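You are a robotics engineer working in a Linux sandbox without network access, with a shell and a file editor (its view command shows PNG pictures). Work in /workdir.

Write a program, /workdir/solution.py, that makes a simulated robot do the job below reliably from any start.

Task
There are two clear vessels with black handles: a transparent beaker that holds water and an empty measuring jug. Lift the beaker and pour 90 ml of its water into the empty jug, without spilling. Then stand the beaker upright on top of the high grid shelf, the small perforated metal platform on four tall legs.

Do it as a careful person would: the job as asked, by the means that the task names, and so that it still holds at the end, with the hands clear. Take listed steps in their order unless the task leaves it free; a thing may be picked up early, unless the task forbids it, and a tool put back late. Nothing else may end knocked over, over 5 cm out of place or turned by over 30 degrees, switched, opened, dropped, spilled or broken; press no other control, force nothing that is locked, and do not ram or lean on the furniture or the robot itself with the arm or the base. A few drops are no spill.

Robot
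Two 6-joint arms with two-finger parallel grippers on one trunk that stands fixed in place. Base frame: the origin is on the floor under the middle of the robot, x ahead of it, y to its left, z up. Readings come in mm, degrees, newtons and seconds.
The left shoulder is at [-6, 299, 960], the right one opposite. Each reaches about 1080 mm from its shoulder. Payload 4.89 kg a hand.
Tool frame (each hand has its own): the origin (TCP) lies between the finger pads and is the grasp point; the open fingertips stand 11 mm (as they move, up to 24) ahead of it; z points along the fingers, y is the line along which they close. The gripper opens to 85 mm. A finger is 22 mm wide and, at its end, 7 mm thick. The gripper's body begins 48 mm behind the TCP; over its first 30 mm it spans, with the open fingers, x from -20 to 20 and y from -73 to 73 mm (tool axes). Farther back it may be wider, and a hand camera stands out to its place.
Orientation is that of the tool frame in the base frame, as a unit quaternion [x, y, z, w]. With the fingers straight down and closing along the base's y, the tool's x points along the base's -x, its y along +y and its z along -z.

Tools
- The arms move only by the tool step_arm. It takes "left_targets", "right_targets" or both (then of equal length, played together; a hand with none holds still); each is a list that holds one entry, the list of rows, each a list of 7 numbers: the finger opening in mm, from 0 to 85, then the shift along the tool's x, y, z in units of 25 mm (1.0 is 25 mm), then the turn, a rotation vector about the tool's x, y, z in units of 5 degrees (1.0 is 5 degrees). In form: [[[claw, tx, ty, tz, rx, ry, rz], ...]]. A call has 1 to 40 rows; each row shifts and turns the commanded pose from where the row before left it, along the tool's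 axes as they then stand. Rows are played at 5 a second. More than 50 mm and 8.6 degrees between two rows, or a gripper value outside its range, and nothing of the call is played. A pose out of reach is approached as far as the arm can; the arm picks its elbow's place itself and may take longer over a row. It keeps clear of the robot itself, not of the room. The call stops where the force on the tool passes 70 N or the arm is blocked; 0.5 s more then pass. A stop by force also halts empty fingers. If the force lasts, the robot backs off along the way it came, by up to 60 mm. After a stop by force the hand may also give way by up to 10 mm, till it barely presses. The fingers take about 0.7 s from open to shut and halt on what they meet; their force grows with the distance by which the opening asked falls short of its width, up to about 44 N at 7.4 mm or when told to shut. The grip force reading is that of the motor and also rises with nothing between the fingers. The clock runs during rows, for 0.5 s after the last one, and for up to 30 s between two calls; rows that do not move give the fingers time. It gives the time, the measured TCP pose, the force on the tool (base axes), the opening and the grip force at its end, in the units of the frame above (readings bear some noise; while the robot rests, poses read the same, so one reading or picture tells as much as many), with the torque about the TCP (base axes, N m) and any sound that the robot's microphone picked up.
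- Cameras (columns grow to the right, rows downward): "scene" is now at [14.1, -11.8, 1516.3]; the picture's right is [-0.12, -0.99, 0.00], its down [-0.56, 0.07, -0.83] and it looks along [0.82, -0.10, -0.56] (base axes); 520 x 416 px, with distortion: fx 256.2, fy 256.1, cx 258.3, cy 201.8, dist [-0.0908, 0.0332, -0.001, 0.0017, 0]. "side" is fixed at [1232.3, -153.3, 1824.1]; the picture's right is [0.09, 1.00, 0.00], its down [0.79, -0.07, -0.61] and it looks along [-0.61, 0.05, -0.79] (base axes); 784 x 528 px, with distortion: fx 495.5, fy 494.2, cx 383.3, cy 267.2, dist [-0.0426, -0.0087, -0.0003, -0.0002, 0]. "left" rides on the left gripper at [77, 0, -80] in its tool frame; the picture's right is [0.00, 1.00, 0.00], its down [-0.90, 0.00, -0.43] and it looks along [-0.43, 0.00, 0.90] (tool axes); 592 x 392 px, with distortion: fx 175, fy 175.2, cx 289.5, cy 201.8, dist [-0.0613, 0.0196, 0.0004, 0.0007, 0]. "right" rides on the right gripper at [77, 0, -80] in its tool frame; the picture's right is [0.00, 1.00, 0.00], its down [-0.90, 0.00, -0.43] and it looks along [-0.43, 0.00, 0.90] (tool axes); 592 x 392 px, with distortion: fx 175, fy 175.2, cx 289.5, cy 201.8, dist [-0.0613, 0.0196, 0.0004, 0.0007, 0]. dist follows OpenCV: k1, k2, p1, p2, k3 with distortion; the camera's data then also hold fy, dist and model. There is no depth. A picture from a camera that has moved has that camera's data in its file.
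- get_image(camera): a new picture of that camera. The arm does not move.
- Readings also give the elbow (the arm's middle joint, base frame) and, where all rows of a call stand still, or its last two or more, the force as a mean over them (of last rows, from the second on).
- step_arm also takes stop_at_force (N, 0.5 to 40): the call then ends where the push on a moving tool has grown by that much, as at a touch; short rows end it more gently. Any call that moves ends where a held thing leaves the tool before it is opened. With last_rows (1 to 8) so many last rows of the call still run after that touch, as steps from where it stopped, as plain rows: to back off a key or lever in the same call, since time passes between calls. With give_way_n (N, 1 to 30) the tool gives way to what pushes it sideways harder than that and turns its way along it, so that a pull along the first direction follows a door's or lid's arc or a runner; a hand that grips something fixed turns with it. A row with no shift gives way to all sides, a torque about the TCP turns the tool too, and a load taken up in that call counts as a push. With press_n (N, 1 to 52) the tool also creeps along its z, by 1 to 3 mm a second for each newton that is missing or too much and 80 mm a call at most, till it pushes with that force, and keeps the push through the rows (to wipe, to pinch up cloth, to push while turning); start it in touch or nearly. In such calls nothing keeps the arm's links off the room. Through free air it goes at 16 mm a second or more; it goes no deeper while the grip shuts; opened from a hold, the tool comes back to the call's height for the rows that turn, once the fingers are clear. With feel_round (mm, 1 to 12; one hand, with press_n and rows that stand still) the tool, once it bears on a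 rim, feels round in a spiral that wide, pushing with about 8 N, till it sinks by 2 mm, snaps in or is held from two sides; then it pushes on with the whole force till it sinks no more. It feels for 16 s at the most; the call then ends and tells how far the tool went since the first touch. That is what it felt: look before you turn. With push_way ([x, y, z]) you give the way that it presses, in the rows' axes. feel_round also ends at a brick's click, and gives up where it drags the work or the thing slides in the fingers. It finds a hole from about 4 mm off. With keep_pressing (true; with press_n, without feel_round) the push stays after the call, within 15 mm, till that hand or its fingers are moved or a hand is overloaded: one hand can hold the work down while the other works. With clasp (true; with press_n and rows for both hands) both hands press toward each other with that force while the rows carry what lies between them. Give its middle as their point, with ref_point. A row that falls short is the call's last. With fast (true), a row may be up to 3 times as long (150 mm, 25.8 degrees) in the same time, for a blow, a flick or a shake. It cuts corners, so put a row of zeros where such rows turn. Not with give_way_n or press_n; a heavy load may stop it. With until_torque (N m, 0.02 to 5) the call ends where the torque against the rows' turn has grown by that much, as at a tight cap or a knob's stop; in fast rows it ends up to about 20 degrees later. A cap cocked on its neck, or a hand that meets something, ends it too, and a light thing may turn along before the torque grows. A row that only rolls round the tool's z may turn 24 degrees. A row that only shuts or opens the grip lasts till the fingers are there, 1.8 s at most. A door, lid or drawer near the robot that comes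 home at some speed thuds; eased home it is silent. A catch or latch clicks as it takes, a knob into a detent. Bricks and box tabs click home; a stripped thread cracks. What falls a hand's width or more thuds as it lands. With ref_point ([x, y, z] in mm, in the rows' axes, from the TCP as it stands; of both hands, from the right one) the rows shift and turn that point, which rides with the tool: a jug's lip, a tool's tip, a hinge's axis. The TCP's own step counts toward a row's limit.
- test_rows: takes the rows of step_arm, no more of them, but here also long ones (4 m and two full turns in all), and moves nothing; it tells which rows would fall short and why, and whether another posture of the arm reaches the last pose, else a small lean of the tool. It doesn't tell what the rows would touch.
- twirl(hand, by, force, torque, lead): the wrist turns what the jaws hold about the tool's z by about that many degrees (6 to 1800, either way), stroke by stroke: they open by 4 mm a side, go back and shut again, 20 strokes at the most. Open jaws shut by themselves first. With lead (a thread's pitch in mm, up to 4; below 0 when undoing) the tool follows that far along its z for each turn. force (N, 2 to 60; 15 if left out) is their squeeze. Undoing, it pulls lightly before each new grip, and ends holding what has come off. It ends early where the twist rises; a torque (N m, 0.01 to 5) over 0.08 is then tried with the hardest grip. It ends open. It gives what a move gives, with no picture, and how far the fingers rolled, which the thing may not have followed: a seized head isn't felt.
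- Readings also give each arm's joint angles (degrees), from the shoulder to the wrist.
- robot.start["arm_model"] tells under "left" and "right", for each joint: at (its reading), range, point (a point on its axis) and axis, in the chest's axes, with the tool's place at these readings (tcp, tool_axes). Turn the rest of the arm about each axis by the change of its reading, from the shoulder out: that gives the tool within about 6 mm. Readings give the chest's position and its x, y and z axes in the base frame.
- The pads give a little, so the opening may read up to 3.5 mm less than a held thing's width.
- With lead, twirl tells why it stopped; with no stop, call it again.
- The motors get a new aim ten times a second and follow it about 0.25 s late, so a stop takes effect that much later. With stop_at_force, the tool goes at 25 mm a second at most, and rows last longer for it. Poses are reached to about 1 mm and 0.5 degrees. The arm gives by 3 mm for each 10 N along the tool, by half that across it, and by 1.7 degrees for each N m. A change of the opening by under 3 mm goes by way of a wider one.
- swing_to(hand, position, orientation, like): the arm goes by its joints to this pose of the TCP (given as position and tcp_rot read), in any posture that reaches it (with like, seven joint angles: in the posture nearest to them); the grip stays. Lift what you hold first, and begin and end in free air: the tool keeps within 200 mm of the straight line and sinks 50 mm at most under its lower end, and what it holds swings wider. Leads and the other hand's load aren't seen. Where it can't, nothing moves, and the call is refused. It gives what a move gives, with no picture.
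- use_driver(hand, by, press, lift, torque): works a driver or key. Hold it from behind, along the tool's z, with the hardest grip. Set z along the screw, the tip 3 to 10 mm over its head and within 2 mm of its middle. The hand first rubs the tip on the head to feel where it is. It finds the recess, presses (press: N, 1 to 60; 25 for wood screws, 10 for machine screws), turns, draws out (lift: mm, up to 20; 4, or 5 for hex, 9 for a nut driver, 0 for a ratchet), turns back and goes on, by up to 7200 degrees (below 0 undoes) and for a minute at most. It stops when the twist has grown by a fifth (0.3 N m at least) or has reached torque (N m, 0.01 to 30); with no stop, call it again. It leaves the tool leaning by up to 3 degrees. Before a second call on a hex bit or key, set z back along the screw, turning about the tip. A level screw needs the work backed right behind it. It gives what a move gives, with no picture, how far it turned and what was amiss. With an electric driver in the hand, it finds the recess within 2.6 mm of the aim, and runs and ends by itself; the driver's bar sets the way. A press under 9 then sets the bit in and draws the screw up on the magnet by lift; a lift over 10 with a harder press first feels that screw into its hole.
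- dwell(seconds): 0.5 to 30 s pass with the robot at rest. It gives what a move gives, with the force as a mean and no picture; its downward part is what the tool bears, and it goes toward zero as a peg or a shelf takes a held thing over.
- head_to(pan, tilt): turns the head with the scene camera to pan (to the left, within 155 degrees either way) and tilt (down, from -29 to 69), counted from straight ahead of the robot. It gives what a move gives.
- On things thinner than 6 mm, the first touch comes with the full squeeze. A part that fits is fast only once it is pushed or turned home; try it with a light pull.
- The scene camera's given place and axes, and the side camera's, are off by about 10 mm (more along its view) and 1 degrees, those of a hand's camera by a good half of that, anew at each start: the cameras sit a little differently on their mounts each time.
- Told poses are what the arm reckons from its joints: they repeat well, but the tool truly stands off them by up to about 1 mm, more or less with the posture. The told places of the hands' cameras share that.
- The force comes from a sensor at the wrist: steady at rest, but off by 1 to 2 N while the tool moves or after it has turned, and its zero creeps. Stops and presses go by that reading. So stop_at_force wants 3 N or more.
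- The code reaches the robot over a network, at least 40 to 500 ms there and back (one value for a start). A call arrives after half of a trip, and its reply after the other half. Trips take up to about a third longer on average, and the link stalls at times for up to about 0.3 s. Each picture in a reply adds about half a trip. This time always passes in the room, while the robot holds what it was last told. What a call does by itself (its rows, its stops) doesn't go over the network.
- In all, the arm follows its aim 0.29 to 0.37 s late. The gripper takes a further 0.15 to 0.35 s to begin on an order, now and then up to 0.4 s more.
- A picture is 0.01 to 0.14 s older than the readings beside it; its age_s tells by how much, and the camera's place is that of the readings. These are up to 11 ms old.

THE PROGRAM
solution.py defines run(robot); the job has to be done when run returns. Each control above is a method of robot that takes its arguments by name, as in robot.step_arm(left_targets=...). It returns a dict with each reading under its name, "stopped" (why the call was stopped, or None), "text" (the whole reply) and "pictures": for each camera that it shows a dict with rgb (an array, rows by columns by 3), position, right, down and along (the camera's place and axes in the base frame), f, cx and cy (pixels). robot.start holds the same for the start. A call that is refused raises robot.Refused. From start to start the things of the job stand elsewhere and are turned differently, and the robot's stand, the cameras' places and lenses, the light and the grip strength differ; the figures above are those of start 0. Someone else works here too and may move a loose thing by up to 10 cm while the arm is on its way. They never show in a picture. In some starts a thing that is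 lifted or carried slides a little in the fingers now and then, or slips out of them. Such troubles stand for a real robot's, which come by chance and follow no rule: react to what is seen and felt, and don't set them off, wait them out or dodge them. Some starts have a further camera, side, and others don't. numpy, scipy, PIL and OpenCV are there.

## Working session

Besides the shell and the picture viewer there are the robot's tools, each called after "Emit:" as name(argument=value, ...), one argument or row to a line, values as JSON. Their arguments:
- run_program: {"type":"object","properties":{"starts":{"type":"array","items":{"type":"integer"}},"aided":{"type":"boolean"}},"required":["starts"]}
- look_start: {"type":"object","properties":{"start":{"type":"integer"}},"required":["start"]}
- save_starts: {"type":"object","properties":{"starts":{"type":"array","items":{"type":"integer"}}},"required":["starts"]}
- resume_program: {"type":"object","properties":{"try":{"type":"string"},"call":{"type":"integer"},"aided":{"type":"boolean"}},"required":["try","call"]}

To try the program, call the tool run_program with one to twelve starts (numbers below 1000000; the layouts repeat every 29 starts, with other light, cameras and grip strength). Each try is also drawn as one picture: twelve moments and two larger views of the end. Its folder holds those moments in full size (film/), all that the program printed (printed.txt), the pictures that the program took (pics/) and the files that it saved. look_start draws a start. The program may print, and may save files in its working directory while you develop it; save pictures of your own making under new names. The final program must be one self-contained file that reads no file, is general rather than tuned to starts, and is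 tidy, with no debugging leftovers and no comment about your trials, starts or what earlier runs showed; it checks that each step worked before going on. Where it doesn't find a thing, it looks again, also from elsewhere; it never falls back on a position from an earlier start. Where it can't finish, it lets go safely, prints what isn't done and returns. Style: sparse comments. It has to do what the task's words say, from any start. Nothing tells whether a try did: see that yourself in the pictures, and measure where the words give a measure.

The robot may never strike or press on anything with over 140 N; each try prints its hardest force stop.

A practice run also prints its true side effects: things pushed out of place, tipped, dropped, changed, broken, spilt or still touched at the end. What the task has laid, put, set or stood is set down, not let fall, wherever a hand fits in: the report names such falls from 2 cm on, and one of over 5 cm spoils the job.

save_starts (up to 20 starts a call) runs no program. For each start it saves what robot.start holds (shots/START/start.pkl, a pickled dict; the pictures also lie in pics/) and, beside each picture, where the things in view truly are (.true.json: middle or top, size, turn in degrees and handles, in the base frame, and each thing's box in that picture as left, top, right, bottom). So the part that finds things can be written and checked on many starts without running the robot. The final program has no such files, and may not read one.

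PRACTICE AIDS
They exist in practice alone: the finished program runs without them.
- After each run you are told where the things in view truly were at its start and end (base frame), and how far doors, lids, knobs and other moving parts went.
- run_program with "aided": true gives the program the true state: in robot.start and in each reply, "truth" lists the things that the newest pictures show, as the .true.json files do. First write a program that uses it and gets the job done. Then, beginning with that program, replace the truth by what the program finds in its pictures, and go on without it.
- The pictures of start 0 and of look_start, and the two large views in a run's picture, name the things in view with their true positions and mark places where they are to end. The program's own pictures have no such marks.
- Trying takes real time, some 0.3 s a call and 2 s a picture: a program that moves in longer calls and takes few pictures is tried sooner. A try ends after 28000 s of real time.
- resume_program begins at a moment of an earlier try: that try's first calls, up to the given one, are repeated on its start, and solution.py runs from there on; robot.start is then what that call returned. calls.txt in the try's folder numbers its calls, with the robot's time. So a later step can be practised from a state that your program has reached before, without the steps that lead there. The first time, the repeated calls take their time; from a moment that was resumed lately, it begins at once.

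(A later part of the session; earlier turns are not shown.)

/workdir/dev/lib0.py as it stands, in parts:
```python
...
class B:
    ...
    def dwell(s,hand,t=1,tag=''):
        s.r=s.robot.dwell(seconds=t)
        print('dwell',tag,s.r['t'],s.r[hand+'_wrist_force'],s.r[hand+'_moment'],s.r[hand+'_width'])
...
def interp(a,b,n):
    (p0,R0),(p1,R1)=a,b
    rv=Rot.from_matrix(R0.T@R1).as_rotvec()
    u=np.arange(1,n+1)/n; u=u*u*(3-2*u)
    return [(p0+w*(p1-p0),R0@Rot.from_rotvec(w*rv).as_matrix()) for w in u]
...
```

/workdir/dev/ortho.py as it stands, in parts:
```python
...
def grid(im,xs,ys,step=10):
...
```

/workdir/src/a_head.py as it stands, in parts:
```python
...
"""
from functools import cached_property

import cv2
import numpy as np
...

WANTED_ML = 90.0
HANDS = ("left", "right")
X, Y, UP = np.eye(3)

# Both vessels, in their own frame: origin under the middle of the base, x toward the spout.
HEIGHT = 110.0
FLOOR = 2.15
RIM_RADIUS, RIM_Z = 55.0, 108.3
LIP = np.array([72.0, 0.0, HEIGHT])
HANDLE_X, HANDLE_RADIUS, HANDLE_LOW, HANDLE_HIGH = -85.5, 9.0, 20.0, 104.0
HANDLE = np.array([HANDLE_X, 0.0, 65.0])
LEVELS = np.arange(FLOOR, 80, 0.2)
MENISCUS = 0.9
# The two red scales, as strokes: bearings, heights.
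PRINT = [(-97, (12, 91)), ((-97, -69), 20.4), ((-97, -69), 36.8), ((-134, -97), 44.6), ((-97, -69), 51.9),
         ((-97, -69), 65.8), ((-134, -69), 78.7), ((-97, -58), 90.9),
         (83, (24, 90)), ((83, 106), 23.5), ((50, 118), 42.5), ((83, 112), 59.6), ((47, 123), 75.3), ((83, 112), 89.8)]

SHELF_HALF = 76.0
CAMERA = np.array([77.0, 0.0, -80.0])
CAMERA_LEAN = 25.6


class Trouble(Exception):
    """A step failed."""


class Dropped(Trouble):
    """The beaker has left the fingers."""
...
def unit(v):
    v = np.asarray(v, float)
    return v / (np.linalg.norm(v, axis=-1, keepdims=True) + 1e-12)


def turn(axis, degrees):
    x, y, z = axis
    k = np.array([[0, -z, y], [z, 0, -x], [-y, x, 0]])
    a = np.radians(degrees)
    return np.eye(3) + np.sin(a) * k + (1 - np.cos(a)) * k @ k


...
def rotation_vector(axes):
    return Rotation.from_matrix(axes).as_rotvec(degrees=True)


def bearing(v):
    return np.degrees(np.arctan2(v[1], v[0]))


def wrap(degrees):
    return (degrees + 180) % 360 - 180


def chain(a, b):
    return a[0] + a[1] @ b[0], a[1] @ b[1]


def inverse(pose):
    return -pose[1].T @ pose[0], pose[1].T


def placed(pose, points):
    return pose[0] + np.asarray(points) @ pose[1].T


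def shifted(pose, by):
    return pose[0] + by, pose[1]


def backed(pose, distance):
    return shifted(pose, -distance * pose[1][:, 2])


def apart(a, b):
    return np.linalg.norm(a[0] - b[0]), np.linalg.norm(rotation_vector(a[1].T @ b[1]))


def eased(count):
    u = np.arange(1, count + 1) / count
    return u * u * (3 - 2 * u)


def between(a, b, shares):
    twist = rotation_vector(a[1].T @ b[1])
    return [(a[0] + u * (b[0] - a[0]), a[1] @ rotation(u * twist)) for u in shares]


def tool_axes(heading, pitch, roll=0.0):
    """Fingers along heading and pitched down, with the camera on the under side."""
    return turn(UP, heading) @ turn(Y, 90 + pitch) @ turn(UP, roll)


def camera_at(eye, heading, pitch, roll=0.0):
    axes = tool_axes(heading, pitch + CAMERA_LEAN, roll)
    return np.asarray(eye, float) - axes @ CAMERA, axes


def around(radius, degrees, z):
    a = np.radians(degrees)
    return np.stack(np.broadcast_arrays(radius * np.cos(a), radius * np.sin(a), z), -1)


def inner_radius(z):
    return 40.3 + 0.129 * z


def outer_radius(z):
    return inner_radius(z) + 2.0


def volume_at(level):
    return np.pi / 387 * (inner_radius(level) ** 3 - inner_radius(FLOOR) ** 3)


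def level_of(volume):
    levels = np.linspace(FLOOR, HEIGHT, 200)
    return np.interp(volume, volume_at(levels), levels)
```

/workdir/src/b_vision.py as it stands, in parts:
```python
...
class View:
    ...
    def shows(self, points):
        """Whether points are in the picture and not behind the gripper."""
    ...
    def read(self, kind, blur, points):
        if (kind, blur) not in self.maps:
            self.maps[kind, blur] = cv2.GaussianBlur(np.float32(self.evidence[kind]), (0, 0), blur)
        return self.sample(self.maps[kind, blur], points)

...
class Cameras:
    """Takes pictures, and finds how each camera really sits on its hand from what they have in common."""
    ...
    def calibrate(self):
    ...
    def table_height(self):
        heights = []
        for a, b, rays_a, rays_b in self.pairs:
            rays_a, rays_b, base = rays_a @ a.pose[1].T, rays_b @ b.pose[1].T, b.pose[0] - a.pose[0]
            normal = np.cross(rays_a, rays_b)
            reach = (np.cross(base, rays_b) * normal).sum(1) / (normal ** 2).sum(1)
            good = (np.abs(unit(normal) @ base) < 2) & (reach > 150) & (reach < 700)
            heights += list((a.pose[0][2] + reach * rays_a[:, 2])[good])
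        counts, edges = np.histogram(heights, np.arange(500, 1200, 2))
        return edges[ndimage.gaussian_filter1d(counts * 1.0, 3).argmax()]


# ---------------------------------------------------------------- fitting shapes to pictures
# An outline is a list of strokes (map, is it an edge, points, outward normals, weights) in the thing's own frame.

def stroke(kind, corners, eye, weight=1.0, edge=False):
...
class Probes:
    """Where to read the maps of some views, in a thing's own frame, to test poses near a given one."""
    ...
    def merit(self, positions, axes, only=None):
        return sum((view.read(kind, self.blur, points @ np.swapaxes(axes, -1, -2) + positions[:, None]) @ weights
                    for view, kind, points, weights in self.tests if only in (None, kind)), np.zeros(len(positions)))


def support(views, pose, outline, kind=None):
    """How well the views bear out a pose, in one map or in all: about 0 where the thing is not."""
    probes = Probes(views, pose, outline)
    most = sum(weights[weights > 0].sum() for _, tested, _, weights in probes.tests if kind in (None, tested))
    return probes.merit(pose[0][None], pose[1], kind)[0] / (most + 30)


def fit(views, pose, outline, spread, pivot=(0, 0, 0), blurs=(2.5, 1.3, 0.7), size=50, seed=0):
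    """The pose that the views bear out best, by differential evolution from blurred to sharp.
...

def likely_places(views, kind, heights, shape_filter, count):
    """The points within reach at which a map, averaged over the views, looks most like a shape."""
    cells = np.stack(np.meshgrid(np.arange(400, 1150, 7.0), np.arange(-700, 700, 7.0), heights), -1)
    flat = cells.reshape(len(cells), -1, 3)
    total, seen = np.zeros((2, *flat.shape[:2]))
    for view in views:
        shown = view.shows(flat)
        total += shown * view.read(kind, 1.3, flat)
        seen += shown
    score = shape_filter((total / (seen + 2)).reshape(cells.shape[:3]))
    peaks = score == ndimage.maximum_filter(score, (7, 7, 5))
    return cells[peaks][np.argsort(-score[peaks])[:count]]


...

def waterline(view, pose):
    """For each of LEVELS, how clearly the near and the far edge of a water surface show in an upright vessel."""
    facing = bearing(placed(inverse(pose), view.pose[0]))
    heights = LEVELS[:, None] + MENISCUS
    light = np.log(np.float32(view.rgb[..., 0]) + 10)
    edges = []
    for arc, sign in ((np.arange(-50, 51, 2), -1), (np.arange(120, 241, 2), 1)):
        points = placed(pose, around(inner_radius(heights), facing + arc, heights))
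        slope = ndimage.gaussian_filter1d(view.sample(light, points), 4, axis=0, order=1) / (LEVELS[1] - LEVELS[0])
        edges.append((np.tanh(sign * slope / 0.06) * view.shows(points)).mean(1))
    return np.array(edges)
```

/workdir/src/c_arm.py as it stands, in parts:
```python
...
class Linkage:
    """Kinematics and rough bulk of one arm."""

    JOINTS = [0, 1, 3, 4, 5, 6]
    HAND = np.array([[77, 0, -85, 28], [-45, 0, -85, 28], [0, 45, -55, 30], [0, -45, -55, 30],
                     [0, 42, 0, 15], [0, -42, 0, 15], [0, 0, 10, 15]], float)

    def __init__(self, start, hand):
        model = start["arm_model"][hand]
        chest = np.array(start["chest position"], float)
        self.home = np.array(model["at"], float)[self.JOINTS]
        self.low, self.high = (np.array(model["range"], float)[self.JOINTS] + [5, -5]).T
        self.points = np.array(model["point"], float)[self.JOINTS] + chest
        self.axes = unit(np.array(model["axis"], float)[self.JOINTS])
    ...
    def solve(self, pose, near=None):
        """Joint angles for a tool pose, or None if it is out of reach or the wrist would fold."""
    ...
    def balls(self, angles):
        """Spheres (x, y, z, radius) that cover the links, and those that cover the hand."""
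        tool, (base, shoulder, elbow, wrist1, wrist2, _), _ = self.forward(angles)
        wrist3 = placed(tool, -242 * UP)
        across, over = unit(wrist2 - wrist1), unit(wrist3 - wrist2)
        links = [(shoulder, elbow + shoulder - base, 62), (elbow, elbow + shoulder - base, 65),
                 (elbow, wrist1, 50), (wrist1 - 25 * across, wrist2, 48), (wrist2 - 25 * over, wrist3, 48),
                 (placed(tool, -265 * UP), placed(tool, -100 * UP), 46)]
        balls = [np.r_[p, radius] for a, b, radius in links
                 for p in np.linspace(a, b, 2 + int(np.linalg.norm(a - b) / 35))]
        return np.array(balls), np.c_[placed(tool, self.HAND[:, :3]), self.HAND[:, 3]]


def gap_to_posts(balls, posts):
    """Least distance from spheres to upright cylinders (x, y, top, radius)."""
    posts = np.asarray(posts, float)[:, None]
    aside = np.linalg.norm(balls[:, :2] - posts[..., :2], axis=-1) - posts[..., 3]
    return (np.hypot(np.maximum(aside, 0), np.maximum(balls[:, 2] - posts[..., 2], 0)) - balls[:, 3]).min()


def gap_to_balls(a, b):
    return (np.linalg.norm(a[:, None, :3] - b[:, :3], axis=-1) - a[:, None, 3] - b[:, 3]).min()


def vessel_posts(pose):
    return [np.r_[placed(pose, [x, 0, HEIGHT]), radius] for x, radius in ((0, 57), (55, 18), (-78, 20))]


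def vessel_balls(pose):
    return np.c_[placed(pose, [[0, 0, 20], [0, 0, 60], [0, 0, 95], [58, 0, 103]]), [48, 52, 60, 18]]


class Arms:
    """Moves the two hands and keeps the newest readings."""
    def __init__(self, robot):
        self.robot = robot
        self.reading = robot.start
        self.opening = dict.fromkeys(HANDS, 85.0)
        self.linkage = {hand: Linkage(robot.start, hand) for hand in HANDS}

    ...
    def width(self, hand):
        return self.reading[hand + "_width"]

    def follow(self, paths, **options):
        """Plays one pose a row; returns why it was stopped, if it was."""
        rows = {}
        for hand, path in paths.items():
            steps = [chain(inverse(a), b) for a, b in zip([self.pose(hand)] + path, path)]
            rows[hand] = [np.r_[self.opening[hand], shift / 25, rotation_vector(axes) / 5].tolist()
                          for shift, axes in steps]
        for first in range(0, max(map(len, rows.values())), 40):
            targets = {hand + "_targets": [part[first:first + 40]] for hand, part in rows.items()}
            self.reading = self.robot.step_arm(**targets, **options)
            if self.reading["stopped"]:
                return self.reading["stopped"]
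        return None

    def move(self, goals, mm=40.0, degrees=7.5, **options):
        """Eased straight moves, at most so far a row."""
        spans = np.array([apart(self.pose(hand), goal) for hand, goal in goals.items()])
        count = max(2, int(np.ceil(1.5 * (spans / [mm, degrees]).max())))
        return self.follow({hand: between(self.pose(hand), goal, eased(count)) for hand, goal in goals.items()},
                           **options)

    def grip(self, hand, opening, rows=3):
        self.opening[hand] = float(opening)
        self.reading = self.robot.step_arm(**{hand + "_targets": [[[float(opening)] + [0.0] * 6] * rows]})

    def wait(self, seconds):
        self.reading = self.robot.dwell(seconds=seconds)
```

```bash
cd /workdir && python3 - <<'E'
p='/workdir/src/a_head.py'; s=open(p).read()
a=s.index("WANTED_ML"); b=s.index("class Trouble")
s=s[:a]+'''WANTED_ML = 90.0
HANDS = HOLDER, WATCHER = "left", "right"
X, Y, UP = np.eye(3)

# Both vessels, in their own frame: origin under the middle of the base, x toward the spout.
HEIGHT, FLOOR = 110.0, 2.15
RIM_RADIUS, RIM_Z = 55.0, 108.3
LIP = np.array([72.0, 0.0, HEIGHT])
WEIR_X, WEIR_Z = 57.0, 100.0
HANDLE_X, HANDLE_RADIUS, HANDLE_LOW, HANDLE_HIGH = -85.5, 9.0, 20.0, 104.0
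HANDLE = np.array([HANDLE_X, 0.0, 65.0])
LEVELS = np.arange(FLOOR, 80, 0.2)
MENISCUS = 0.9
# The strokes of the two red scales: bearings, heights.
PRINT = [(-97, (12, 91)), ((-97, -69), 20.4), ((-97, -69), 36.8), ((-134, -97), 44.6), ((-97, -69), 51.9),
         ((-97, -69), 65.8), ((-134, -69), 78.7), ((-97, -58), 90.9),
         (83, (24, 90)), ((83, 106), 23.5), ((50, 118), 42.5), ((83, 112), 59.6), ((47, 123), 75.3), ((83, 112), 89.8)]

SHELF_HALF = 76.0
CAMERA, CAMERA_LEAN = np.array([77.0, 0.0, -80.0]), 25.6
OPENING = 34.0
# Place, heading, pitch and roll of the left camera; the right one mirrors it.
SURVEY = [((480, 200, 1300), 0, 45, 0), ((540, 180, 1220), 0, 35, 35), ((690, 200, 1310), -10, 55, 0),
          ((740, 300, 1240), -50, 40, 0), ((600, 380, 1240), -25, 38, -35), ((500, 340, 1200), -20, 30, 10)]
WATCHER_REST = (400, -560, 1360), 20, 45


'''+s[b:]
s+='''def volume_kept(tilt):
    """The most that a vessel keeps when it is tilted toward its spout."""
    z = np.arange(FLOOR + 0.25, HEIGHT, 0.5)
    chord = np.clip((WEIR_X + (z - WEIR_Z) / np.tan(np.radians(tilt))) / inner_radius(z), -1, 1)
    return (inner_radius(z) ** 2 * (np.arccos(chord) - chord * np.sqrt(1 - chord ** 2))).sum() * 0.5 / 1000


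def tilt_keeping(volume):
    tilts = np.arange(80, 5, -0.5)
    return np.interp(volume, [volume_kept(tilt) for tilt in tilts], tilts)


def tilt_of(pose):
    return np.degrees(np.arctan2(-pose[1][2, 0], pose[1][2, 2]))


def lean_of(pose):
    return np.degrees(np.arccos(min(1, pose[1][2, 2])))


def pouring_pose(jug, heading, tilt):
    """The beaker with its lip over the jug's mouth and its body 30 mm clear of the jug."""
    axes = turn(UP, heading) @ turn(Y, tilt)
    pose = jug[0] + around(-12, heading, HEIGHT) - axes @ LIP, axes
    z = np.linspace(0, HEIGHT, 23)[:, None]
    wall = placed(pose, around(outer_radius(z), np.arange(-90, 91, 15), z)).reshape(-1, 3)
    aside = np.min([np.linalg.norm(wall[:, :2] - post[:2], axis=1) - post[3] for post in vessel_posts(jug)], axis=0)
    return shifted(pose, (jug[0][2] + HEIGHT + 30 - wall[:, 2] - np.maximum(aside - 15, 0)).max() * UP)


'''
open(p,'w').write(s)

p='/workdir/src/b_vision.py'; s=open(p).read()
a=s.index("        counts, edges = np.histogram"); b=s.index("\n\n# ---------------------------------------------------------------- fitting")
s=s[:a]+"        return np.percentile([height for height in heights if height > 600], 25)\n"+s[b:]
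s=s.replace("good = (np.abs(unit(normal) @ base) < 2) & (reach > 150) & (reach < 700)","good = (np.abs(unit(normal) @ base) < 1.5) & (reach > 150) & (reach < 700)")
a=s.index("def likely_places"); b=s.index("def waterline")
s=s[:a]+'''def likely_places(views, kind, middle, reach, shape_filter, count):
    """The points of a box at which a map, averaged over the views, looks most like a shape."""
    cells = middle + np.stack(np.meshgrid(*(np.arange(-r, r, step) for r, step in zip(reach, (7, 7, 12)))), -1)
    flat = cells.reshape(len(cells), -1, 3)
    total, seen = np.zeros((2, *flat.shape[:2]))
    for view in views:
        shown = view.shows(flat)
        total += shown * view.read(kind, 1.3, flat)
        seen += shown
    score = shape_filter((total / (seen + 2)).reshape(cells.shape[:3]))
    peaks = score == ndimage.maximum_filter(score, (7, 7, 5))
    return cells[peaks][np.argsort(-score[peaks])[:count]]


def find_vessels(views, middle, reach, least_rim):
    """Upright vessels, the clearest first: a slim black handle with a rim beside it."""
    def rod(volume):
        return ndimage.uniform_filter(volume, (1, 1, 7)) - ndimage.uniform_filter(volume, (7, 7, 7))

    found = []
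    yaws, rises = (grid.ravel() for grid in np.meshgrid(np.arange(0, 360, 2), np.arange(-21, 22, 3)))
    for place in likely_places(views, "slim", middle, reach, rod, 6):
        foot = place - HANDLE[2] * UP
        feet = foot + around(-HANDLE_X, yaws, rises)
        rims = Probes(views, (foot, np.eye(3)), rim_outline, 1.3).merit(feet, np.eye(3))
        for _ in range(3):
            best = rims.argmax()
            rims[np.abs(wrap(yaws - yaws[best])) < 12] = -np.inf
            pose = fit(views, (feet[best], turn(UP, yaws[best])), vessel_outline, (8, 8, 8, 0, 0, 8), size=24)
            handle, rim = (support(views, pose, vessel_outline, kind) for kind in ("dark", "line"))
            if handle < 0.18:
                break
            if rim > least_rim:
                found.append((handle * rim, pose))
    poses = []
    for _, pose in sorted(found, key=lambda item: -item[0]):
        if all(np.linalg.norm(placed(pose, HANDLE) - placed(other, HANDLE)) > 50 for other in poses):
            poses.append(pose)
    return poses


def find_shelf(views, middle, reach):
    """The middle of the top of a small metal square, or None."""
    def plate(volume):
        return ndimage.uniform_filter(volume, (19, 19, 1)) - ndimage.uniform_filter(volume, (29, 29, 1))

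    poses = [fit(views, (place, turn(UP, yaw)), shelf_outline, (30, 30, 30, 0, 0, 25), blurs=(5, 2.5, 0.7))
             for place in likely_places(views, "grey", middle, reach, plate, 3) for yaw in (0, 45)]
    poses = [pose for pose in poses if support(views, pose, shelf_outline) > 0.27]
    return max(poses, key=lambda pose: Probes(views, pose, shelf_outline).merit(pose[0][None], pose[1])[0], default=None)


def find_held(view, expected):
    """The pose of the beaker in the fingers, which may have slid from where it is expected."""
    def clearness(pose):
        return support([view], pose, vessel_outline, "red")

    near = fit([view], expected, vessel_outline, [3] * 6, HANDLE)
    slid = [fit([view], shifted(expected, -drop * UP), vessel_outline, scale * np.array([14, 14, 22, 22, 22, 28]),
                HANDLE, (6, 4, 2.5, 1.3, 0.7), 140, seed)
            for seed, (drop, scale) in enumerate(((8, 0.4), (20, 0.4), (12, 1), (12, 1)))]
    best = max(slid, key=clearness)
    best = best if clearness(best) > 1.15 * clearness(near) else near
    best = fit([view], best, vessel_outline, [1.5] * 6, HANDLE, (0.7, 0.7), 80)
    return best, clearness(best)


'''+s[b:]
s=s.replace("    return np.array(edges)\n","    return np.mean(edges, axis=0)\n")
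s+='''def wetness(views, pose):
    """How much a standing vessel looks as if it held water, and about how much it would be."""
    line = np.mean([waterline(view, pose) for view in views], axis=0)
    inside = placed(pose, around(25, np.arange(0, 360, 30), np.array([[8], [16]])))
    grey = np.concatenate([view.read("grey", 0.7, inside)[view.shows(inside)] for view in views])
    return line.max() + 0.3 * grey.mean(), volume_at(LEVELS[line.argmax()])


'''
open(p,'w').write(s)

p='/workdir/src/c_arm.py'; s=open(p).read()
a=s.index("    def follow(")
s=s[:a]+'''    def follow(self, paths, **options):
        """Plays one pose a row and comes to rest; returns why it was stopped, if it was."""
        rows = {}
        for hand, path in paths.items():
            path = [self.pose(hand)] + path + path[-1:] * 2
            steps = [chain(inverse(a), b) for a, b in zip(path, path[1:])]
            rows[hand] = [np.r_[self.opening[hand], shift / 25, rotation_vector(axes) / 5].tolist()
                          for shift, axes in steps]
        for first in range(0, max(map(len, rows.values())), 40):
            targets = {hand + "_targets": [part[first:first + 40]] for hand, part in rows.items()}
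            self.reading = self.robot.step_arm(**targets, **options)
            if self.reading["stopped"]:
                return self.reading["stopped"]
        return None

    def straight(self, goals, mm=40.0, degrees=7.0):
        """Eased straight paths of equal length, with at most so much a row."""
        spans = np.array([apart(self.pose(hand), goal) for hand, goal in goals.items()])
        shares = eased(max(2, int(np.ceil(1.5 * (spans / [mm, degrees]).max()))))
        return {hand: between(self.pose(hand), goal, shares) for hand, goal in goals.items()}

    def grip(self, hand, opening):
        self.opening[hand] = float(opening)
        self.reading = self.robot.step_arm(**{hand + "_targets": [[[float(opening)] + [0.0] * 6] * 4]})

    def wait(self, seconds):
        self.reading = self.robot.dwell(seconds=seconds)


'''
s=s.replace("dict.fromkeys(HANDS, 85.0)","dict.fromkeys(HANDS, OPENING)")
s=s.replace("[0, 42, 0, 15], [0, -42, 0, 15], [0, 0, 10, 15]]","[0, 35, -22, 18], [0, -35, -22, 18], [0, 15, 8, 16], [0, -15, 8, 16]]")
open(p,'w').write(s)
E
cat > src/d_job.py <<'E'
# ---------------------------------------------------------------- the job

class Job:
    def __init__(self, robot):
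        self.arms = Arms(robot)
        self.cameras = Cameras(self.arms)
        self.shelf = self.jug = self.beaker = None
        self.beaker_views = []
        self.hold = None  # the tool's pose in the beaker's frame, while it is held
        self.at_first = self.at_most = None  # the beaker's water: as seen at first, and a bound on what is left
        self.poured = 0.0
        self.pouring_done = self.standing_done = False

    # Moving

    def held(self):
        return chain(self.arms.pose(HOLDER), inverse(self.hold))

    def check_fingers(self):
        if self.hold is not None and self.arms.width(HOLDER) < 8:
            self.hold = None
            raise Dropped("the beaker slipped out of the fingers")

    def follow(self, paths):
        stopped = self.arms.follow(paths)
        self.check_fingers()
        if stopped:
            self.arms.wait(1.0)
            self.check_fingers()
            raise Trouble(stopped)
        if any(apart(self.arms.pose(hand), path[-1])[0] > 10 for hand, path in paths.items()):
            raise Trouble("an arm fell short of its aim")

    def move(self, hand, goal, *pace):
        self.follow(self.arms.straight({hand: goal}, *pace))

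    def bulk(self, hand, pose):
        """Spheres that cover an arm and its load at a tool pose, or None if it can't be there."""
        linkage = self.arms.linkage[hand]
        angles = linkage.solve(pose, self.arms.angles(hand))
        if angles is None:
            return None
        load = [vessel_balls(chain(pose, inverse(self.hold)))] if hand == HOLDER and self.hold is not None else []
        return np.vstack([linkage.balls(angles)] + load)

    def room(self, hand, pose, other=None):
        """How far an arm would be from the things of the job and from the other arm."""
        balls = self.bulk(hand, pose)
        if balls is None:
            return -np.inf
        if other is None:
            name = HANDS[1 - HANDS.index(hand)]
            other = self.arms.linkage[name].balls(self.arms.angles(name))
            if name == HOLDER and self.hold is not None:
                other = np.vstack([other, vessel_balls(self.held())])
        standing = [vessel for vessel in (self.jug, self.beaker if self.hold is None else None) if vessel]
        posts = sum(map(vessel_posts, standing), [np.r_[self.shelf[0], 1.42 * SHELF_HALF]])
        return min(gap_to_posts(balls, posts), gap_to_balls(balls, other))

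    def route(self, hand, goal):
        """The corners of a free way to a pose, or None."""
        here = self.arms.pose(hand)
        needed = min(15, self.room(hand, here) - 3, max(5, self.room(hand, goal) - 3))
        top = max(here[0][2], goal[0][2])
        for height in (None, top, top + 80):
            corners = [shifted(pose, (height - pose[0][2]) * UP) for pose in (here, goal) if height] + [goal]
            if all(self.room(hand, pose) > needed for a, b in zip([here] + corners, corners)
                   for pose in between(a, b, np.linspace(1, 0, 2 + int(apart(a, b)[0] / 50), endpoint=False))):
                return corners
        return None

    def travel(self, hand, goal):
        corners = self.route(hand, goal)
        if corners is None:
            raise Trouble(f"there is no free way for the {hand} arm")
        for corner in corners:
            self.move(hand, corner, *((22, 4) if hand == HOLDER and self.hold is not None else ()))

    def headings(self, hand, place, offset=0):
        """Headings for a hand, beginning with the one that points away from its shoulder."""
        outward = bearing(place - self.arms.linkage[hand].points[0]) + offset
        return outward + np.array(sorted(range(-70, 71, 10), key=abs))

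    # Looking

    def survey(self, shift):
        views = []
        for place, heading, pitch, roll in SURVEY:
            place = np.add(place, shift)
            self.follow(self.arms.straight({"left": camera_at(place, heading, pitch, roll),
                                            "right": camera_at(place * [1, -1, 1], -heading, pitch, -roll)}))
            views += [self.cameras.look(hand, learn=True) for hand in HANDS]
        self.cameras.calibrate()
        return views

    def look_closely(self, hand, place, heading):
        """Finds a vessel near a place from several close views; gives its pose or None, and the views."""
        views = []
        for offset in ((-240, 0, 270), (-190, 70, 210), (-190, -70, 210), (-140, 0, 230)):
            pose = camera_at(place + turn(UP, heading) @ offset, heading, CLOSE_PITCH)
            if self.route(hand, pose):
                self.travel(hand, pose)
                views.append(self.cameras.look(hand, learn=True))
        if len(views) < 3:
            return None, views
        self.cameras.calibrate()
        for pose in find_vessels(views, place + HANDLE[2] * UP, (200, 200, 90), 0.1):
            steady = all(support([view], pose, vessel_outline) > 0.06 for view in views)
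            if steady and np.linalg.norm(pose[0] - place) < 180:
                return fit(views, pose, vessel_outline, (3, 3, 3, 0, 0, 3)), views
        return None, views

    def locate(self, hand, place):
        for heading in self.headings(hand, place, -10)[[0, 5, 6]]:
            pose, views = self.look_closely(hand, place, heading)
            if pose:
                return pose, views
        return None, []

    def find_things(self):
        for shift in ((0, 0, 0), (60, 40, 40), (-20, 120, 10)):
            views = self.survey(shift)
            middle = np.array([775, 0, self.cameras.table_height()])
            self.shelf = find_shelf(views, middle + 200 * UP, (375, 700, 100))
            if self.shelf is None:
                continue
            self.travel(WATCHER, camera_at(*WATCHER_REST))
            found = []
            for guess in find_vessels(views, middle + 80 * UP, (375, 700, 110), 0.01)[:4]:
                pose, close = self.locate(HOLDER, (guess[0] + placed(guess, HANDLE_X * X)) / 2)
                if pose and all(apart(pose, other)[0] > 80 for _, _, other, _ in found):
                    found.append((*wetness(close, pose), pose, close))
                if len(found) == 2:
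                    dry, wet = sorted(found, key=lambda item: item[0])
                    self.jug = dry[2]
                    _, self.at_first, self.beaker, self.beaker_views = wet
                    self.at_most = max(self.at_first, WANTED_ML) + 90
                    return
            self.travel(HOLDER, camera_at(*SURVEY[0]))
        raise Trouble("the shelf and the two vessels were not all found")

    # Taking the beaker

    def choose_grasp(self):
        """The fingers come at the handle from the side, which keeps the beaker in their camera's view."""
        for pitch, heading in product((42, 37, 32), (63, -63)):
            grasp = backed((HANDLE, tool_axes(heading, pitch)), 5)
            pose = chain(self.beaker, grasp)
            if all(self.bulk(HOLDER, stage) is not None for stage in (backed(pose, 160), pose, shifted(pose, 50 * UP))):
                return grasp
        raise Trouble("the beaker's handle is out of reach")

    def approach(self, grasp):
        """Goes up to the handle by sight; False if the beaker is no longer where it was."""
        views = list(self.beaker_views)
        self.travel(HOLDER, shifted(backed(chain(self.beaker, grasp), 150), 30 * UP))
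        for distance in (100, 50, 0):
            views.append(self.cameras.look(HOLDER))
            pose = fit(views, self.beaker, vessel_outline, (4, 4, 4, 0, 0, 4))
            if support(views[-1:], pose, vessel_outline, "dark") < 0.15:
                return False
            self.beaker = pose
            if distance:
                self.move(HOLDER, backed(chain(pose, grasp), distance), 15)
        return not self.arms.follow(self.arms.straight({HOLDER: chain(self.beaker, grasp)}, 5), stop_at_force=6)

    def let_go(self):
        """Opens, and leaves on the level first, since the bridge of the handle is over one finger."""
        self.arms.grip(HOLDER, 28)
        self.hold = None
        pose = self.arms.pose(HOLDER)
        clear = shifted(pose, around(-35, bearing(pose[1][:, 2]), 3))
        self.move(HOLDER, clear, 6)
        self.arms.opening[HOLDER] = OPENING
        self.move(HOLDER, shifted(clear, around(-80, bearing(pose[1][:, 2]), 100)), 25)

    def check_hold(self):
        """Measures how the beaker sits in the fingers; tells whether it has slid."""
        for _ in range(3):
            self.check_fingers()
            view = self.cameras.look(HOLDER)
            pose, clearness = find_held(view, self.held())
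            if clearness > 0.06:
                moved = np.array(apart(pose, self.held()))
                if (moved > (1.5, 0.7)).any():
                    self.hold = chain(inverse(pose), view.tool)
                return (moved > (4, 2.5)).any()
            self.move(HOLDER, shifted(self.arms.pose(HOLDER), 15 * UP), 5)
        raise Trouble("the beaker can't be made out in the fingers")

    def take(self, find_first):
        for _ in range(4):
            if find_first:
                pose, self.beaker_views = self.locate(HOLDER, self.beaker[0])
                if pose is None or apart(pose, self.jug)[0] < 60:
                    raise Trouble("the beaker was not found standing")
                self.beaker = pose
            grasp = self.choose_grasp()
            if self.approach(grasp):
                self.arms.grip(HOLDER, 0)
                if abs(self.arms.width(HOLDER) - 2 * HANDLE_RADIUS) < 4:
                    self.hold = chain(inverse(self.beaker), self.arms.pose(HOLDER))
                    return self.lift()
            self.let_go()
            find_first = True
        raise Trouble("the handle was not grasped")

    def lift(self):
        inward = bearing(self.arms.linkage[HOLDER].points[0] - self.beaker[0])
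        self.move(HOLDER, shifted(self.arms.pose(HOLDER), around(4, inward, 60)), 8)
        self.check_hold()
        self.move(HOLDER, shifted(self.arms.pose(HOLDER), around(25, inward, 45)), 10)
        self.move(HOLDER, chain(shifted(self.beaker, around(70, inward, 150)), self.hold), 12, 2.5)
        self.check_hold()

    # Pouring

    def pouring_tool(self, heading, tilt):
        return chain(pouring_pose(self.jug, heading, tilt), self.hold)

    def waiting_tool(self, heading):
        return shifted(self.pouring_tool(heading, 0), around(-90, heading, 50))

    def watching_tool(self, heading):
        return camera_at(self.jug[0] + around(-195, heading, 150), heading, CLOSE_PITCH)

    def pouring_plans(self):
        """Headings for the spout and for the watching camera that both arms can manage together."""
        grasp_heading = bearing(self.hold[1][:, 2])
        for heading in self.headings(HOLDER, self.jug[0], -0.5 * grasp_heading) - grasp_heading:
            poses = [self.waiting_tool(heading)] + [self.pouring_tool(heading, tilt) for tilt in (0, 40, 72)]
            sweep = [self.bulk(HOLDER, pose) for pose in poses]
            if all(balls is not None for balls in sweep):
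                for facing in self.headings(WATCHER, self.jug[0], 10):
                    handle_aside = abs(wrap(facing - bearing(self.jug[1][:, 0]))) > 30
                    if handle_aside and self.room(WATCHER, self.watching_tool(facing), np.vstack(sweep)) > 18:
                        yield heading, facing

    def set_up(self, attempt):
        """Finds the jug afresh and brings the beaker and the watching camera to it."""
        plans = list(islice(self.pouring_plans(), 1 + attempt))
        if not plans:
            raise Trouble("the jug is out of reach")
        heading, facing = plans[-1]
        self.travel(HOLDER, self.waiting_tool(heading))
        self.check_hold()
        pose, views = self.look_closely(WATCHER, self.jug[0], facing)
        if pose is None:
            return None
        moved, self.jug = apart(pose, self.jug)[0], pose
        if moved > 25:
            return None
        self.travel(WATCHER, self.watching_tool(facing))
        views.append(self.cameras.look(WATCHER))
        self.jug = fit(views, pose, vessel_outline, (2, 2, 2, 0, 0, 2), blurs=(0.7, 0.7))
        clearness = support(views[-1:], self.jug, vessel_outline)
        return (heading, clearness) if clearness > 0.06 else None

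    def tilt_to(self, heading, tilt, rate):
        """Tilts about the lip; what a slide has put out of place is mended on the way."""
        now = tilt_of(self.held())
        off = chain(inverse(self.pouring_tool(heading, now)), self.arms.pose(HOLDER))
        home = np.zeros(3), np.eye(3)
        shares = eased(3 + int(max(abs(tilt - now) / rate, *np.divide(apart(off, home), (8, 2)))))
        self.follow({HOLDER: [chain(self.pouring_tool(heading, now + share * (tilt - now)), rest)
                              for share, rest in zip(shares, between(off, home, shares))]})

    def dose(self, heading, amount):
        """Tilts till that much runs out, and back; gives how much it should have been."""
        aim = tilt_keeping(self.at_most - amount)
        self.tilt_to(heading, aim, 1.8)
        self.arms.wait(3.0)
        kept = min(self.at_most, volume_kept(tilt_of(self.held())))
        self.tilt_to(heading, aim - 8, 3)
        self.arms.wait(1.0)
        return kept

    def pour_doses(self, heading, clearness):
        """False if the jug was moved before it had its fill."""
        self.tilt_to(heading, 0, 3)
        kept = None
        for _ in range(40):
            slid = self.check_hold()
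            view = self.cameras.look(WATCHER)
            in_place = support([view], self.jug, vessel_outline) > 0.5 * clearness
            self.reckon(waterline(view, self.jug) * in_place, kept, slid)
            kept, missing = None, WANTED_ML - self.poured
            tilt, ready = tilt_of(self.held()), tilt_keeping(self.at_most) - 8
            if not in_place or missing < 2.5 or self.at_most < 3:
                return in_place
            if slid:
                self.tilt_to(heading, min(tilt, ready), 3)
            elif tilt < ready - 6:
                self.tilt_to(heading, min(tilt + 25, ready), 3)
            else:
                kept = self.dose(heading, min(45, missing if missing < 18 else missing - 12))
        raise Trouble("the pouring did not come to an end")

    def reckon(self, line, kept, slid):
        """Updates both volumes from the jug's waterline and from what the last tilt should have kept."""
        line = line * (LEVELS < level_of(self.poured + 110))
        before = self.poured
        if line.max() > 0.33:
            self.poured = volume_at(LEVELS[line.argmax()])
        elif kept is not None:
            self.poured += max(0, (self.at_most if before else self.at_first) - kept)
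        if kept is not None:
            self.at_most = self.at_most - (self.poured - before) if slid else kept

    def pour(self):
        for attempt in range(6):
            setting = self.set_up(attempt // 2)
            if setting:
                self.pouring_done = self.pour_doses(*setting)
                self.tilt_to(setting[0], 0, 3)
                self.move(HOLDER, self.waiting_tool(setting[0]), 15)
            self.travel(WATCHER, camera_at(*WATCHER_REST))
            if self.pouring_done:
                return
        raise Trouble("the jug was not found again")

    # Setting down

    def check_shelf(self):
        for spread in (60, 120):
            views = []
            for offset in ((-150, spread, 260), (-90, 0, 230), (-150, -spread, 260)):
                self.travel(WATCHER, camera_at(self.shelf[0] + offset, 0, 45))
                views.append(self.cameras.look(WATCHER))
            shelf = find_shelf(views, self.shelf[0], (200, 200, 40))
            if shelf:
                self.shelf = shelf
                return self.travel(WATCHER, camera_at(*WATCHER_REST))
        raise Trouble("the shelf was not found again")

    def set_down(self, spot):
        """Lowers the beaker upright till it bears on a spot, and lets go."""
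        self.check_hold()
        self.travel(HOLDER, chain(shifted(spot, 55 * UP), self.hold))
        for _ in range(5):
            self.check_hold()
            self.move(HOLDER, chain(shifted(spot, 30 * UP), self.hold), 8, 2)
            if self.check_hold():
                continue
            down = between(self.arms.pose(HOLDER), chain(shifted(spot, -8 * UP), self.hold), np.linspace(0, 1, 30) ** 0.7)
            touched = self.arms.follow({HOLDER: down[1:]}, stop_at_force=4)
            self.check_hold()
            if touched and abs(self.held()[0][2] - spot[0][2]) < 7 and lean_of(self.held()) < 6:
                self.beaker = self.held()
                return self.let_go()
            self.move(HOLDER, shifted(self.arms.pose(HOLDER), 25 * UP), 6)
        raise Trouble("the beaker could not be set down squarely")

    def stand_on_shelf(self):
        self.check_shelf()
        for heading in self.headings(HOLDER, self.shelf[0], -10) - bearing(self.hold[1][:, 2]):
            spot = self.shelf[0], turn(UP, heading)
            if all(self.bulk(HOLDER, chain(shifted(spot, rise * UP), self.hold)) is not None for rise in (0, 60)):
                break
        else:
            raise Trouble("the shelf is out of reach")
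        self.set_down(spot)
        pose, _ = self.locate(HOLDER, self.shelf[0])
        if pose is None or (np.abs(placed(inverse(self.shelf), pose[0])) > (40, 40, 10)).any():
            raise Trouble("the beaker was not seen standing on the shelf")
        self.standing_done = True

    def work(self):
        self.find_things()
        for attempt in range(3):
            try:
                self.take(find_first=attempt > 0)
                if not self.pouring_done:
                    self.pour()
                return self.stand_on_shelf()
            except Dropped as trouble:
                print(trouble)
                self.let_go()
        raise Trouble("the beaker kept slipping")

    def put_back(self):
        """Rights the beaker and stands it where it was taken from."""
        position, axes = self.held()
        upright = position + 20 * UP, turn(UP, bearing(axes[:, 1]) - 90)
        self.move(HOLDER, chain(upright, self.hold), 10, 3)
        self.travel(WATCHER, camera_at(*WATCHER_REST))
        self.set_down(self.beaker)


def run(robot):
    job = Job(robot)
    for step in (job.work, job.put_back):
        try:
            step()
        except (Trouble, robot.Refused) as trouble:
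            print("Stopped:", trouble)
        if job.hold is None:
            break
    print(f"The jug holds about {job.poured:.0f} ml.")
    if abs(job.poured - WANTED_ML) > 8:
        print(f"Not done: pouring {WANTED_ML:.0f} ml into the jug.")
    if not job.standing_done:
        print("Not done: standing the beaker on the shelf.")
E
python3 - <<'E'
p='/workdir/src/a_head.py'; s=open(p).read()
s=s.replace("from functools import cached_property\n","from functools import cached_property\nfrom itertools import islice, product\n").replace("OPENING = 34.0\n","OPENING = 34.0\nCLOSE_PITCH = 14.0\n")
open(p,'w').write(s)
p='/workdir/src/c_arm.py'; s=open(p).read()
s=s.replace("return np.array(balls), np.c_[placed(tool, self.HAND[:, :3]), self.HAND[:, 3]]","return np.vstack([balls, np.c_[placed(tool, self.HAND[:, :3]), self.HAND[:, 3]]])").replace("that cover the links, and those that cover the hand.","that cover the links and the hand.")
open(p,'w').write(s)
E
cat > dev/tail.py <<'E'


# ---- development logging
import pickle, sys, traceback, time
np.set_printoptions(precision=1, suppress=True, linewidth=200)
_run = run
def _f(x):
    if isinstance(x, tuple) and len(x) == 2 and getattr(x[1], 'shape', 0) == (3, 3):
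        return f"<{x[0]} yaw {bearing(x[1][:, 0]):.1f} lean {lean_of(x):.1f}>"
    if isinstance(x, (tuple, list)): return '[' + ', '.join(map(_f, x)) + ']' if not (x and isinstance(x[0], View)) else f'{len(x)}v'
    if isinstance(x, (float, np.floating)): return f'{x:.2f}'
    if isinstance(x, np.ndarray) and x.size > 20: return f'peak {x.max():.2f} {volume_at(LEVELS[x.argmax()]):.1f}ml'
    if isinstance(x, (View, Job, Cameras)) or callable(x): return ''
    return str(x)
def run(robot):
    log, T, S = [], {}, {}
    look = Cameras.look
    class Spy:
        Refused = robot.Refused
        def __getattr__(s, k): return getattr(robot, k)
        def get_image(s, camera):
            r = robot.get_image(camera=camera)
            for t in r.get('truth', []): T[t['name']] = t
            r['truth'] = list(T.values()); job = S['job']
            st = {k: v for k, v in job.arms.reading.items() if k != 'pictures'}
            st['job'] = {k: v for k, v in job.__dict__.items() if k in ('shelf', 'jug', 'beaker', 'hold', 'poured')}
            st['learn'] = sys._getframe(1).f_locals['learn']
            log.append((f'{len(log)}_' + sys._getframe(2).f_code.co_name, camera, r, st))
            return r
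    def trace(owner, name, when=lambda: True):
        f = owner[name] if isinstance(owner, dict) else getattr(owner, name)
        def g(*a, **k):
            if name == '__init__': S['job'] = a[0]
            r = f(*a, **k); job = S['job']
            if name == 'support' and sys._getframe(1).f_code.co_name not in ('approach', 'pour_doses', 'set_up'): return r
            extra = ''
            if name in ('find_held', 'look_closely') and r[0]:
                for t in T.values():
                    if t['name'] in ('transparent beaker', 'cloudy measuring jug'):
                        e = placed(r[0], [-12, 0, 55]) - t['centre']
                        if np.linalg.norm(e) < 80: extra = f" ERR {e} yaw {t['yaw']} tilt {t['tilt']}"
            if name == 'find_held': a = (); extra += f' inhand {placed(inverse(job.arms.pose(HOLDER)), placed(r[0], HANDLE))} moved {_f(apart(r[0], job.held()))} w {job.arms.width(HOLDER)}'
            if name == 'reckon': extra = f' poured {job.poured:.1f} at_most {job.at_most:.1f}'
            if name == 'calibrate': extra = str(job.cameras.mounts.ravel())
            if name == 'support': a = (sys._getframe(1).f_code.co_name,)
            if name == 'follow':
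                e = [apart(job.arms.pose(h), p[-1]) for h, p in a[1].items()]
                if not r and np.max(e) < 2.5: return r
                a = (e, job.arms.reading['left_wrist_force']); r = r and r[:60]
            print(f"{job.arms.reading['t']:.0f}s #{len(log)} {name}{_f(a)} -> {_f(r)}{extra}")
            return r
        owner.__setitem__(name, g) if isinstance(owner, dict) else setattr(owner, name, g)
    for n in ('__init__', 'look_closely', 'approach', 'set_up', 'reckon', 'let_go'): trace(Job, n)
    for n in ('find_vessels', 'find_shelf', 'find_held', 'wetness', 'support'): trace(globals(), n)
    trace(Cameras, 'calibrate'); trace(Arms, 'follow')
    try: _run(Spy())
    except Exception: print(traceback.format_exc())
    finally:
        pickle.dump(log, open('log.pkl', 'wb')); job = S['job']
        print('\t' * 1950); print(job.poured, job.pouring_done, job.standing_done)
E
cat > mk.sh <<'E'
cd /workdir; cat src/a_head.py src/b_vision.py src/c_arm.py src/d_job.py $1 > solution.py; python3 -c "import solution"
E
sh mk.sh dev/tail.py; python3 --version
```

```text
Python 3.13.15
```

Emit:
run_program(
  starts=[0,3,13],
  aided=true,
)

```text
start 0: the program ran to its end; ended at 285 s after 138 calls; force stops 0; side effects: none; picture: runs/007_start0/film.png
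truly, at the start (base frame, mm): transparent beaker middle [943.0, -181.0, 946.0], turned -113.0 degrees; cloudy measuring jug middle [716.0, 191.0, 915.0], turned 79.0 degrees; high grid shelf top [631.0, -402.0, 1041.0], turned 0.0 degrees
truly, at the end (base frame, mm): transparent beaker middle [638.0, -392.0, 1096.0], turned -126.0 degrees; cloudy measuring jug middle [716.0, 191.0, 915.0], turned 79.0 degrees; high grid shelf top [631.0, -402.0, 1041.0], turned 0.0 degrees
truly, parts that move: wax paper box lid turns from 0 (shut) to 130 (open) degrees: 18.6 at the start, 18.6 to 18.6 on the way, 18.6 at the end; upright clamp handle slides from 0 (shut) to -43 (open) mm: 0 at the start, 0 to 0 on the way, 0 at the end; upright clamp screw turns from 0 (shut) to 3700 (open) degrees: 7.3 at the start, 7.3 to 7.3 on the way, 7.3 at the end; upright clamp pad slides from -58 (shut) to 42 (open) mm: 0.1 at the start, 0.1 to 0.1 on the way, 0.1 at the end
0.3>, 0.18] ERR [-1.7 -1.   1.4] yaw -126.0 tilt 0 inhand [-0.4  0.   6. ] moved [0.31, 0.20] w 17.6
278s #58 let_go[] -> None
285s #61 calibrate[] -> None[-4.6  1.7 15.5 -0.2  0.3  0.2 -1.5  1.6 -0.8 -0.4 -0.   0.2]
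285s #61 find_vessels[3v, [ 629.3 -401.  1110.6], [200, 200, 90], 0.10] -> [<[ 629.1 -401.  1042.5] yaw -127.0 lean 0.0>]
285s #61 look_closely[, left, [ 629.3 -401.  1045.6], -65.26] -> [<[ 629.  -400.9 1042.6] yaw -127.0 lean 0.0>, 3v] ERR [-1.7  0.7  1.6] yaw -126.0 tilt 0
The jug holds about 94 ml.
																																																																																																																																																																																																																																																																																																																																																																																																																																																																																																																																																																																																																																																																																																																																																																																																																																																																																																																																																																																																																																																																																																																																																																																																																																																																																																																																																																																																																																																																																																																																																																																																																																																																																																																																																																																																																																																																																																																																																																																																																														
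93.92407167547607 True True

start 3: the program ran to its end; ended at 261 s after 134 calls; force stops 1, the hardest at 104 N; side effects: beaker is still touched; picture: runs/007_start3/film.png
truly, at the start (base frame, mm): transparent beaker middle [943.0, -131.0, 946.0], turned -113.0 degrees; cloudy measuring jug middle [762.0, 274.0, 915.0], turned 180.0 degrees; high grid shelf top [631.0, -352.0, 1041.0], turned 0.0 degrees
truly, at the end (base frame, mm): transparent beaker middle [791.0, 374.0, 1068.0], turned -105.0 degrees; cloudy measuring jug middle [762.0, 274.0, 915.0], turned 180.0 degrees; high grid shelf top [631.0, -352.0, 1041.0], turned 0.0 degrees; wax paper box lid middle [772.0, 420.0, 919.0], turned to 18.6 degrees (shut 0.0, open 130.0); wax paper roll middle [768.0, 434.0, 883.0], turned 18.0 degrees; wax paper box middle [769.0, 432.0, 886.0], turned 18.0 degrees; masking tape roll middle [978.0, 373.0, 869.0], turned 40.0 degrees
truly, parts that move: wax paper box lid turns from 0 (shut) to 130 (open) degrees: 18.6 at the start, 18.6 to 18.6 on the way, 18.6 at the end; upright clamp handle slides from 0 (shut) to -43 (open) mm: 0 at the start, 0 to 0 on the way, 0 at the end; upright clamp screw turns from 0 (shut) to 3700 (open) degrees: 7.3 at the start, 7.3 to 7.3 on the way, 7.3 at the end; upright clamp pad slides from -58 (shut) to 42 (open) mm: 0.1 at the start, 0.1 to 0.1 on the way, 0.1 at the end
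[[94.66, 5.22]], [5.70, -11.30, 6.80]] -> stopped in row 6 (left hand): the force on the tool passed i
Stopped: stopped in row 6 (left hand): the force on the tool passed i
253s #61 follow[[[3.18, 0.76]], [-0.10, -0.60, -1.90]] -> None
261s #62 find_held[] -> [<[ 784.5  364.8 1012.7] yaw -107.2 lean 4.2>, 0.11] ERR [ 0.2 -0.3 -0.1] yaw -105.0 tilt 4 inhand [22.6  0.8 17.5] moved [7.12, 4.20] w 17.6
Stopped: there is no free way for the left arm
The jug holds about 88 ml.
Not done: standing the beaker on the shelf.
																																																																																																																																																																																																																																																																																																																																																																																																																																																																																																																																																																																																																																																																																																																																																																																																																																																																																																																																																																																																																																																																																																																																																																																																																																																																																																																																																																																																																																																																																																																																																																																																																																																																																																																																																																																																																																																																																																																																																								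																																																																						
88.18753826030547 True False

start 13: the program ran to its end; ended at 332 s after 150 calls; force stops 0; side effects: none; picture: runs/007_start13/film.png
truly, at the start (base frame, mm): transparent beaker middle [943.0, -131.0, 946.0], turned -113.0 degrees; cloudy measuring jug middle [791.0, 231.0, 915.0], turned -103.0 degrees; high grid shelf top [631.0, -352.0, 1041.0], turned 0.0 degrees
truly, at the end (base frame, mm): transparent beaker middle [636.0, -338.0, 1096.0], turned -126.0 degrees; cloudy measuring jug middle [791.0, 231.0, 915.0], turned -103.0 degrees; high grid shelf top [631.0, -352.0, 1041.0], turned 0.0 degrees
truly, parts that move: wax paper box lid turns from 0 (shut) to 130 (open) degrees: 18.6 at the start, 18.6 to 18.6 on the way, 18.6 at the end; upright clamp handle slides from 0 (shut) to -43 (open) mm: 0 at the start, 0 to 0 on the way, 0 at the end; upright clamp screw turns from 0 (shut) to 3700 (open) degrees: 7.3 at the start, 7.3 to 7.3 on the way, 7.3 at the end; upright clamp pad slides from -58 (shut) to 42 (open) mm: 0.1 at the start, 0.1 to 0.1 on the way, 0.1 at the end
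ERR [ 0.9 -1.8 -2.9] yaw -126.0 tilt 0 inhand [ 2.9  1.5 11.7] moved [1.52, 0.60] w 17.7
321s #64 let_go[] -> None
331s #68 calibrate[] -> None[  5.   -4.7 -10.    0.2   0.4  -0.5  -1.2   3.  -11.8  -0.2   0.    0.4]
331s #68 find_vessels[4v, [ 630.7 -350.1 1109.8], [200, 200, 90], 0.10] -> [<[ 630.8 -349.5 1038.2] yaw -126.4 lean 0.0>]
331s #68 look_closely[, left, [ 630.7 -350.1 1044.8], -63.47] -> [<[ 630.8 -349.5 1038.3] yaw -126.5 lean 0.0>, 4v] ERR [ 1.9 -1.8 -2.7] yaw -126.0 tilt 0
The jug holds about 88 ml.
																																																																																																																																																																																																																																																																																																																																																																																																																																																																																																																																																																																																																																																																																																																																																																																																																																																																																																																																																																																																																																																																																																																																																																																																																																																																																																																																																																																																																																																																																																																																																																																																																																																																																																																																																																																																																																																																																																																																																							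																																																																							
88.18753826030547 True True
```

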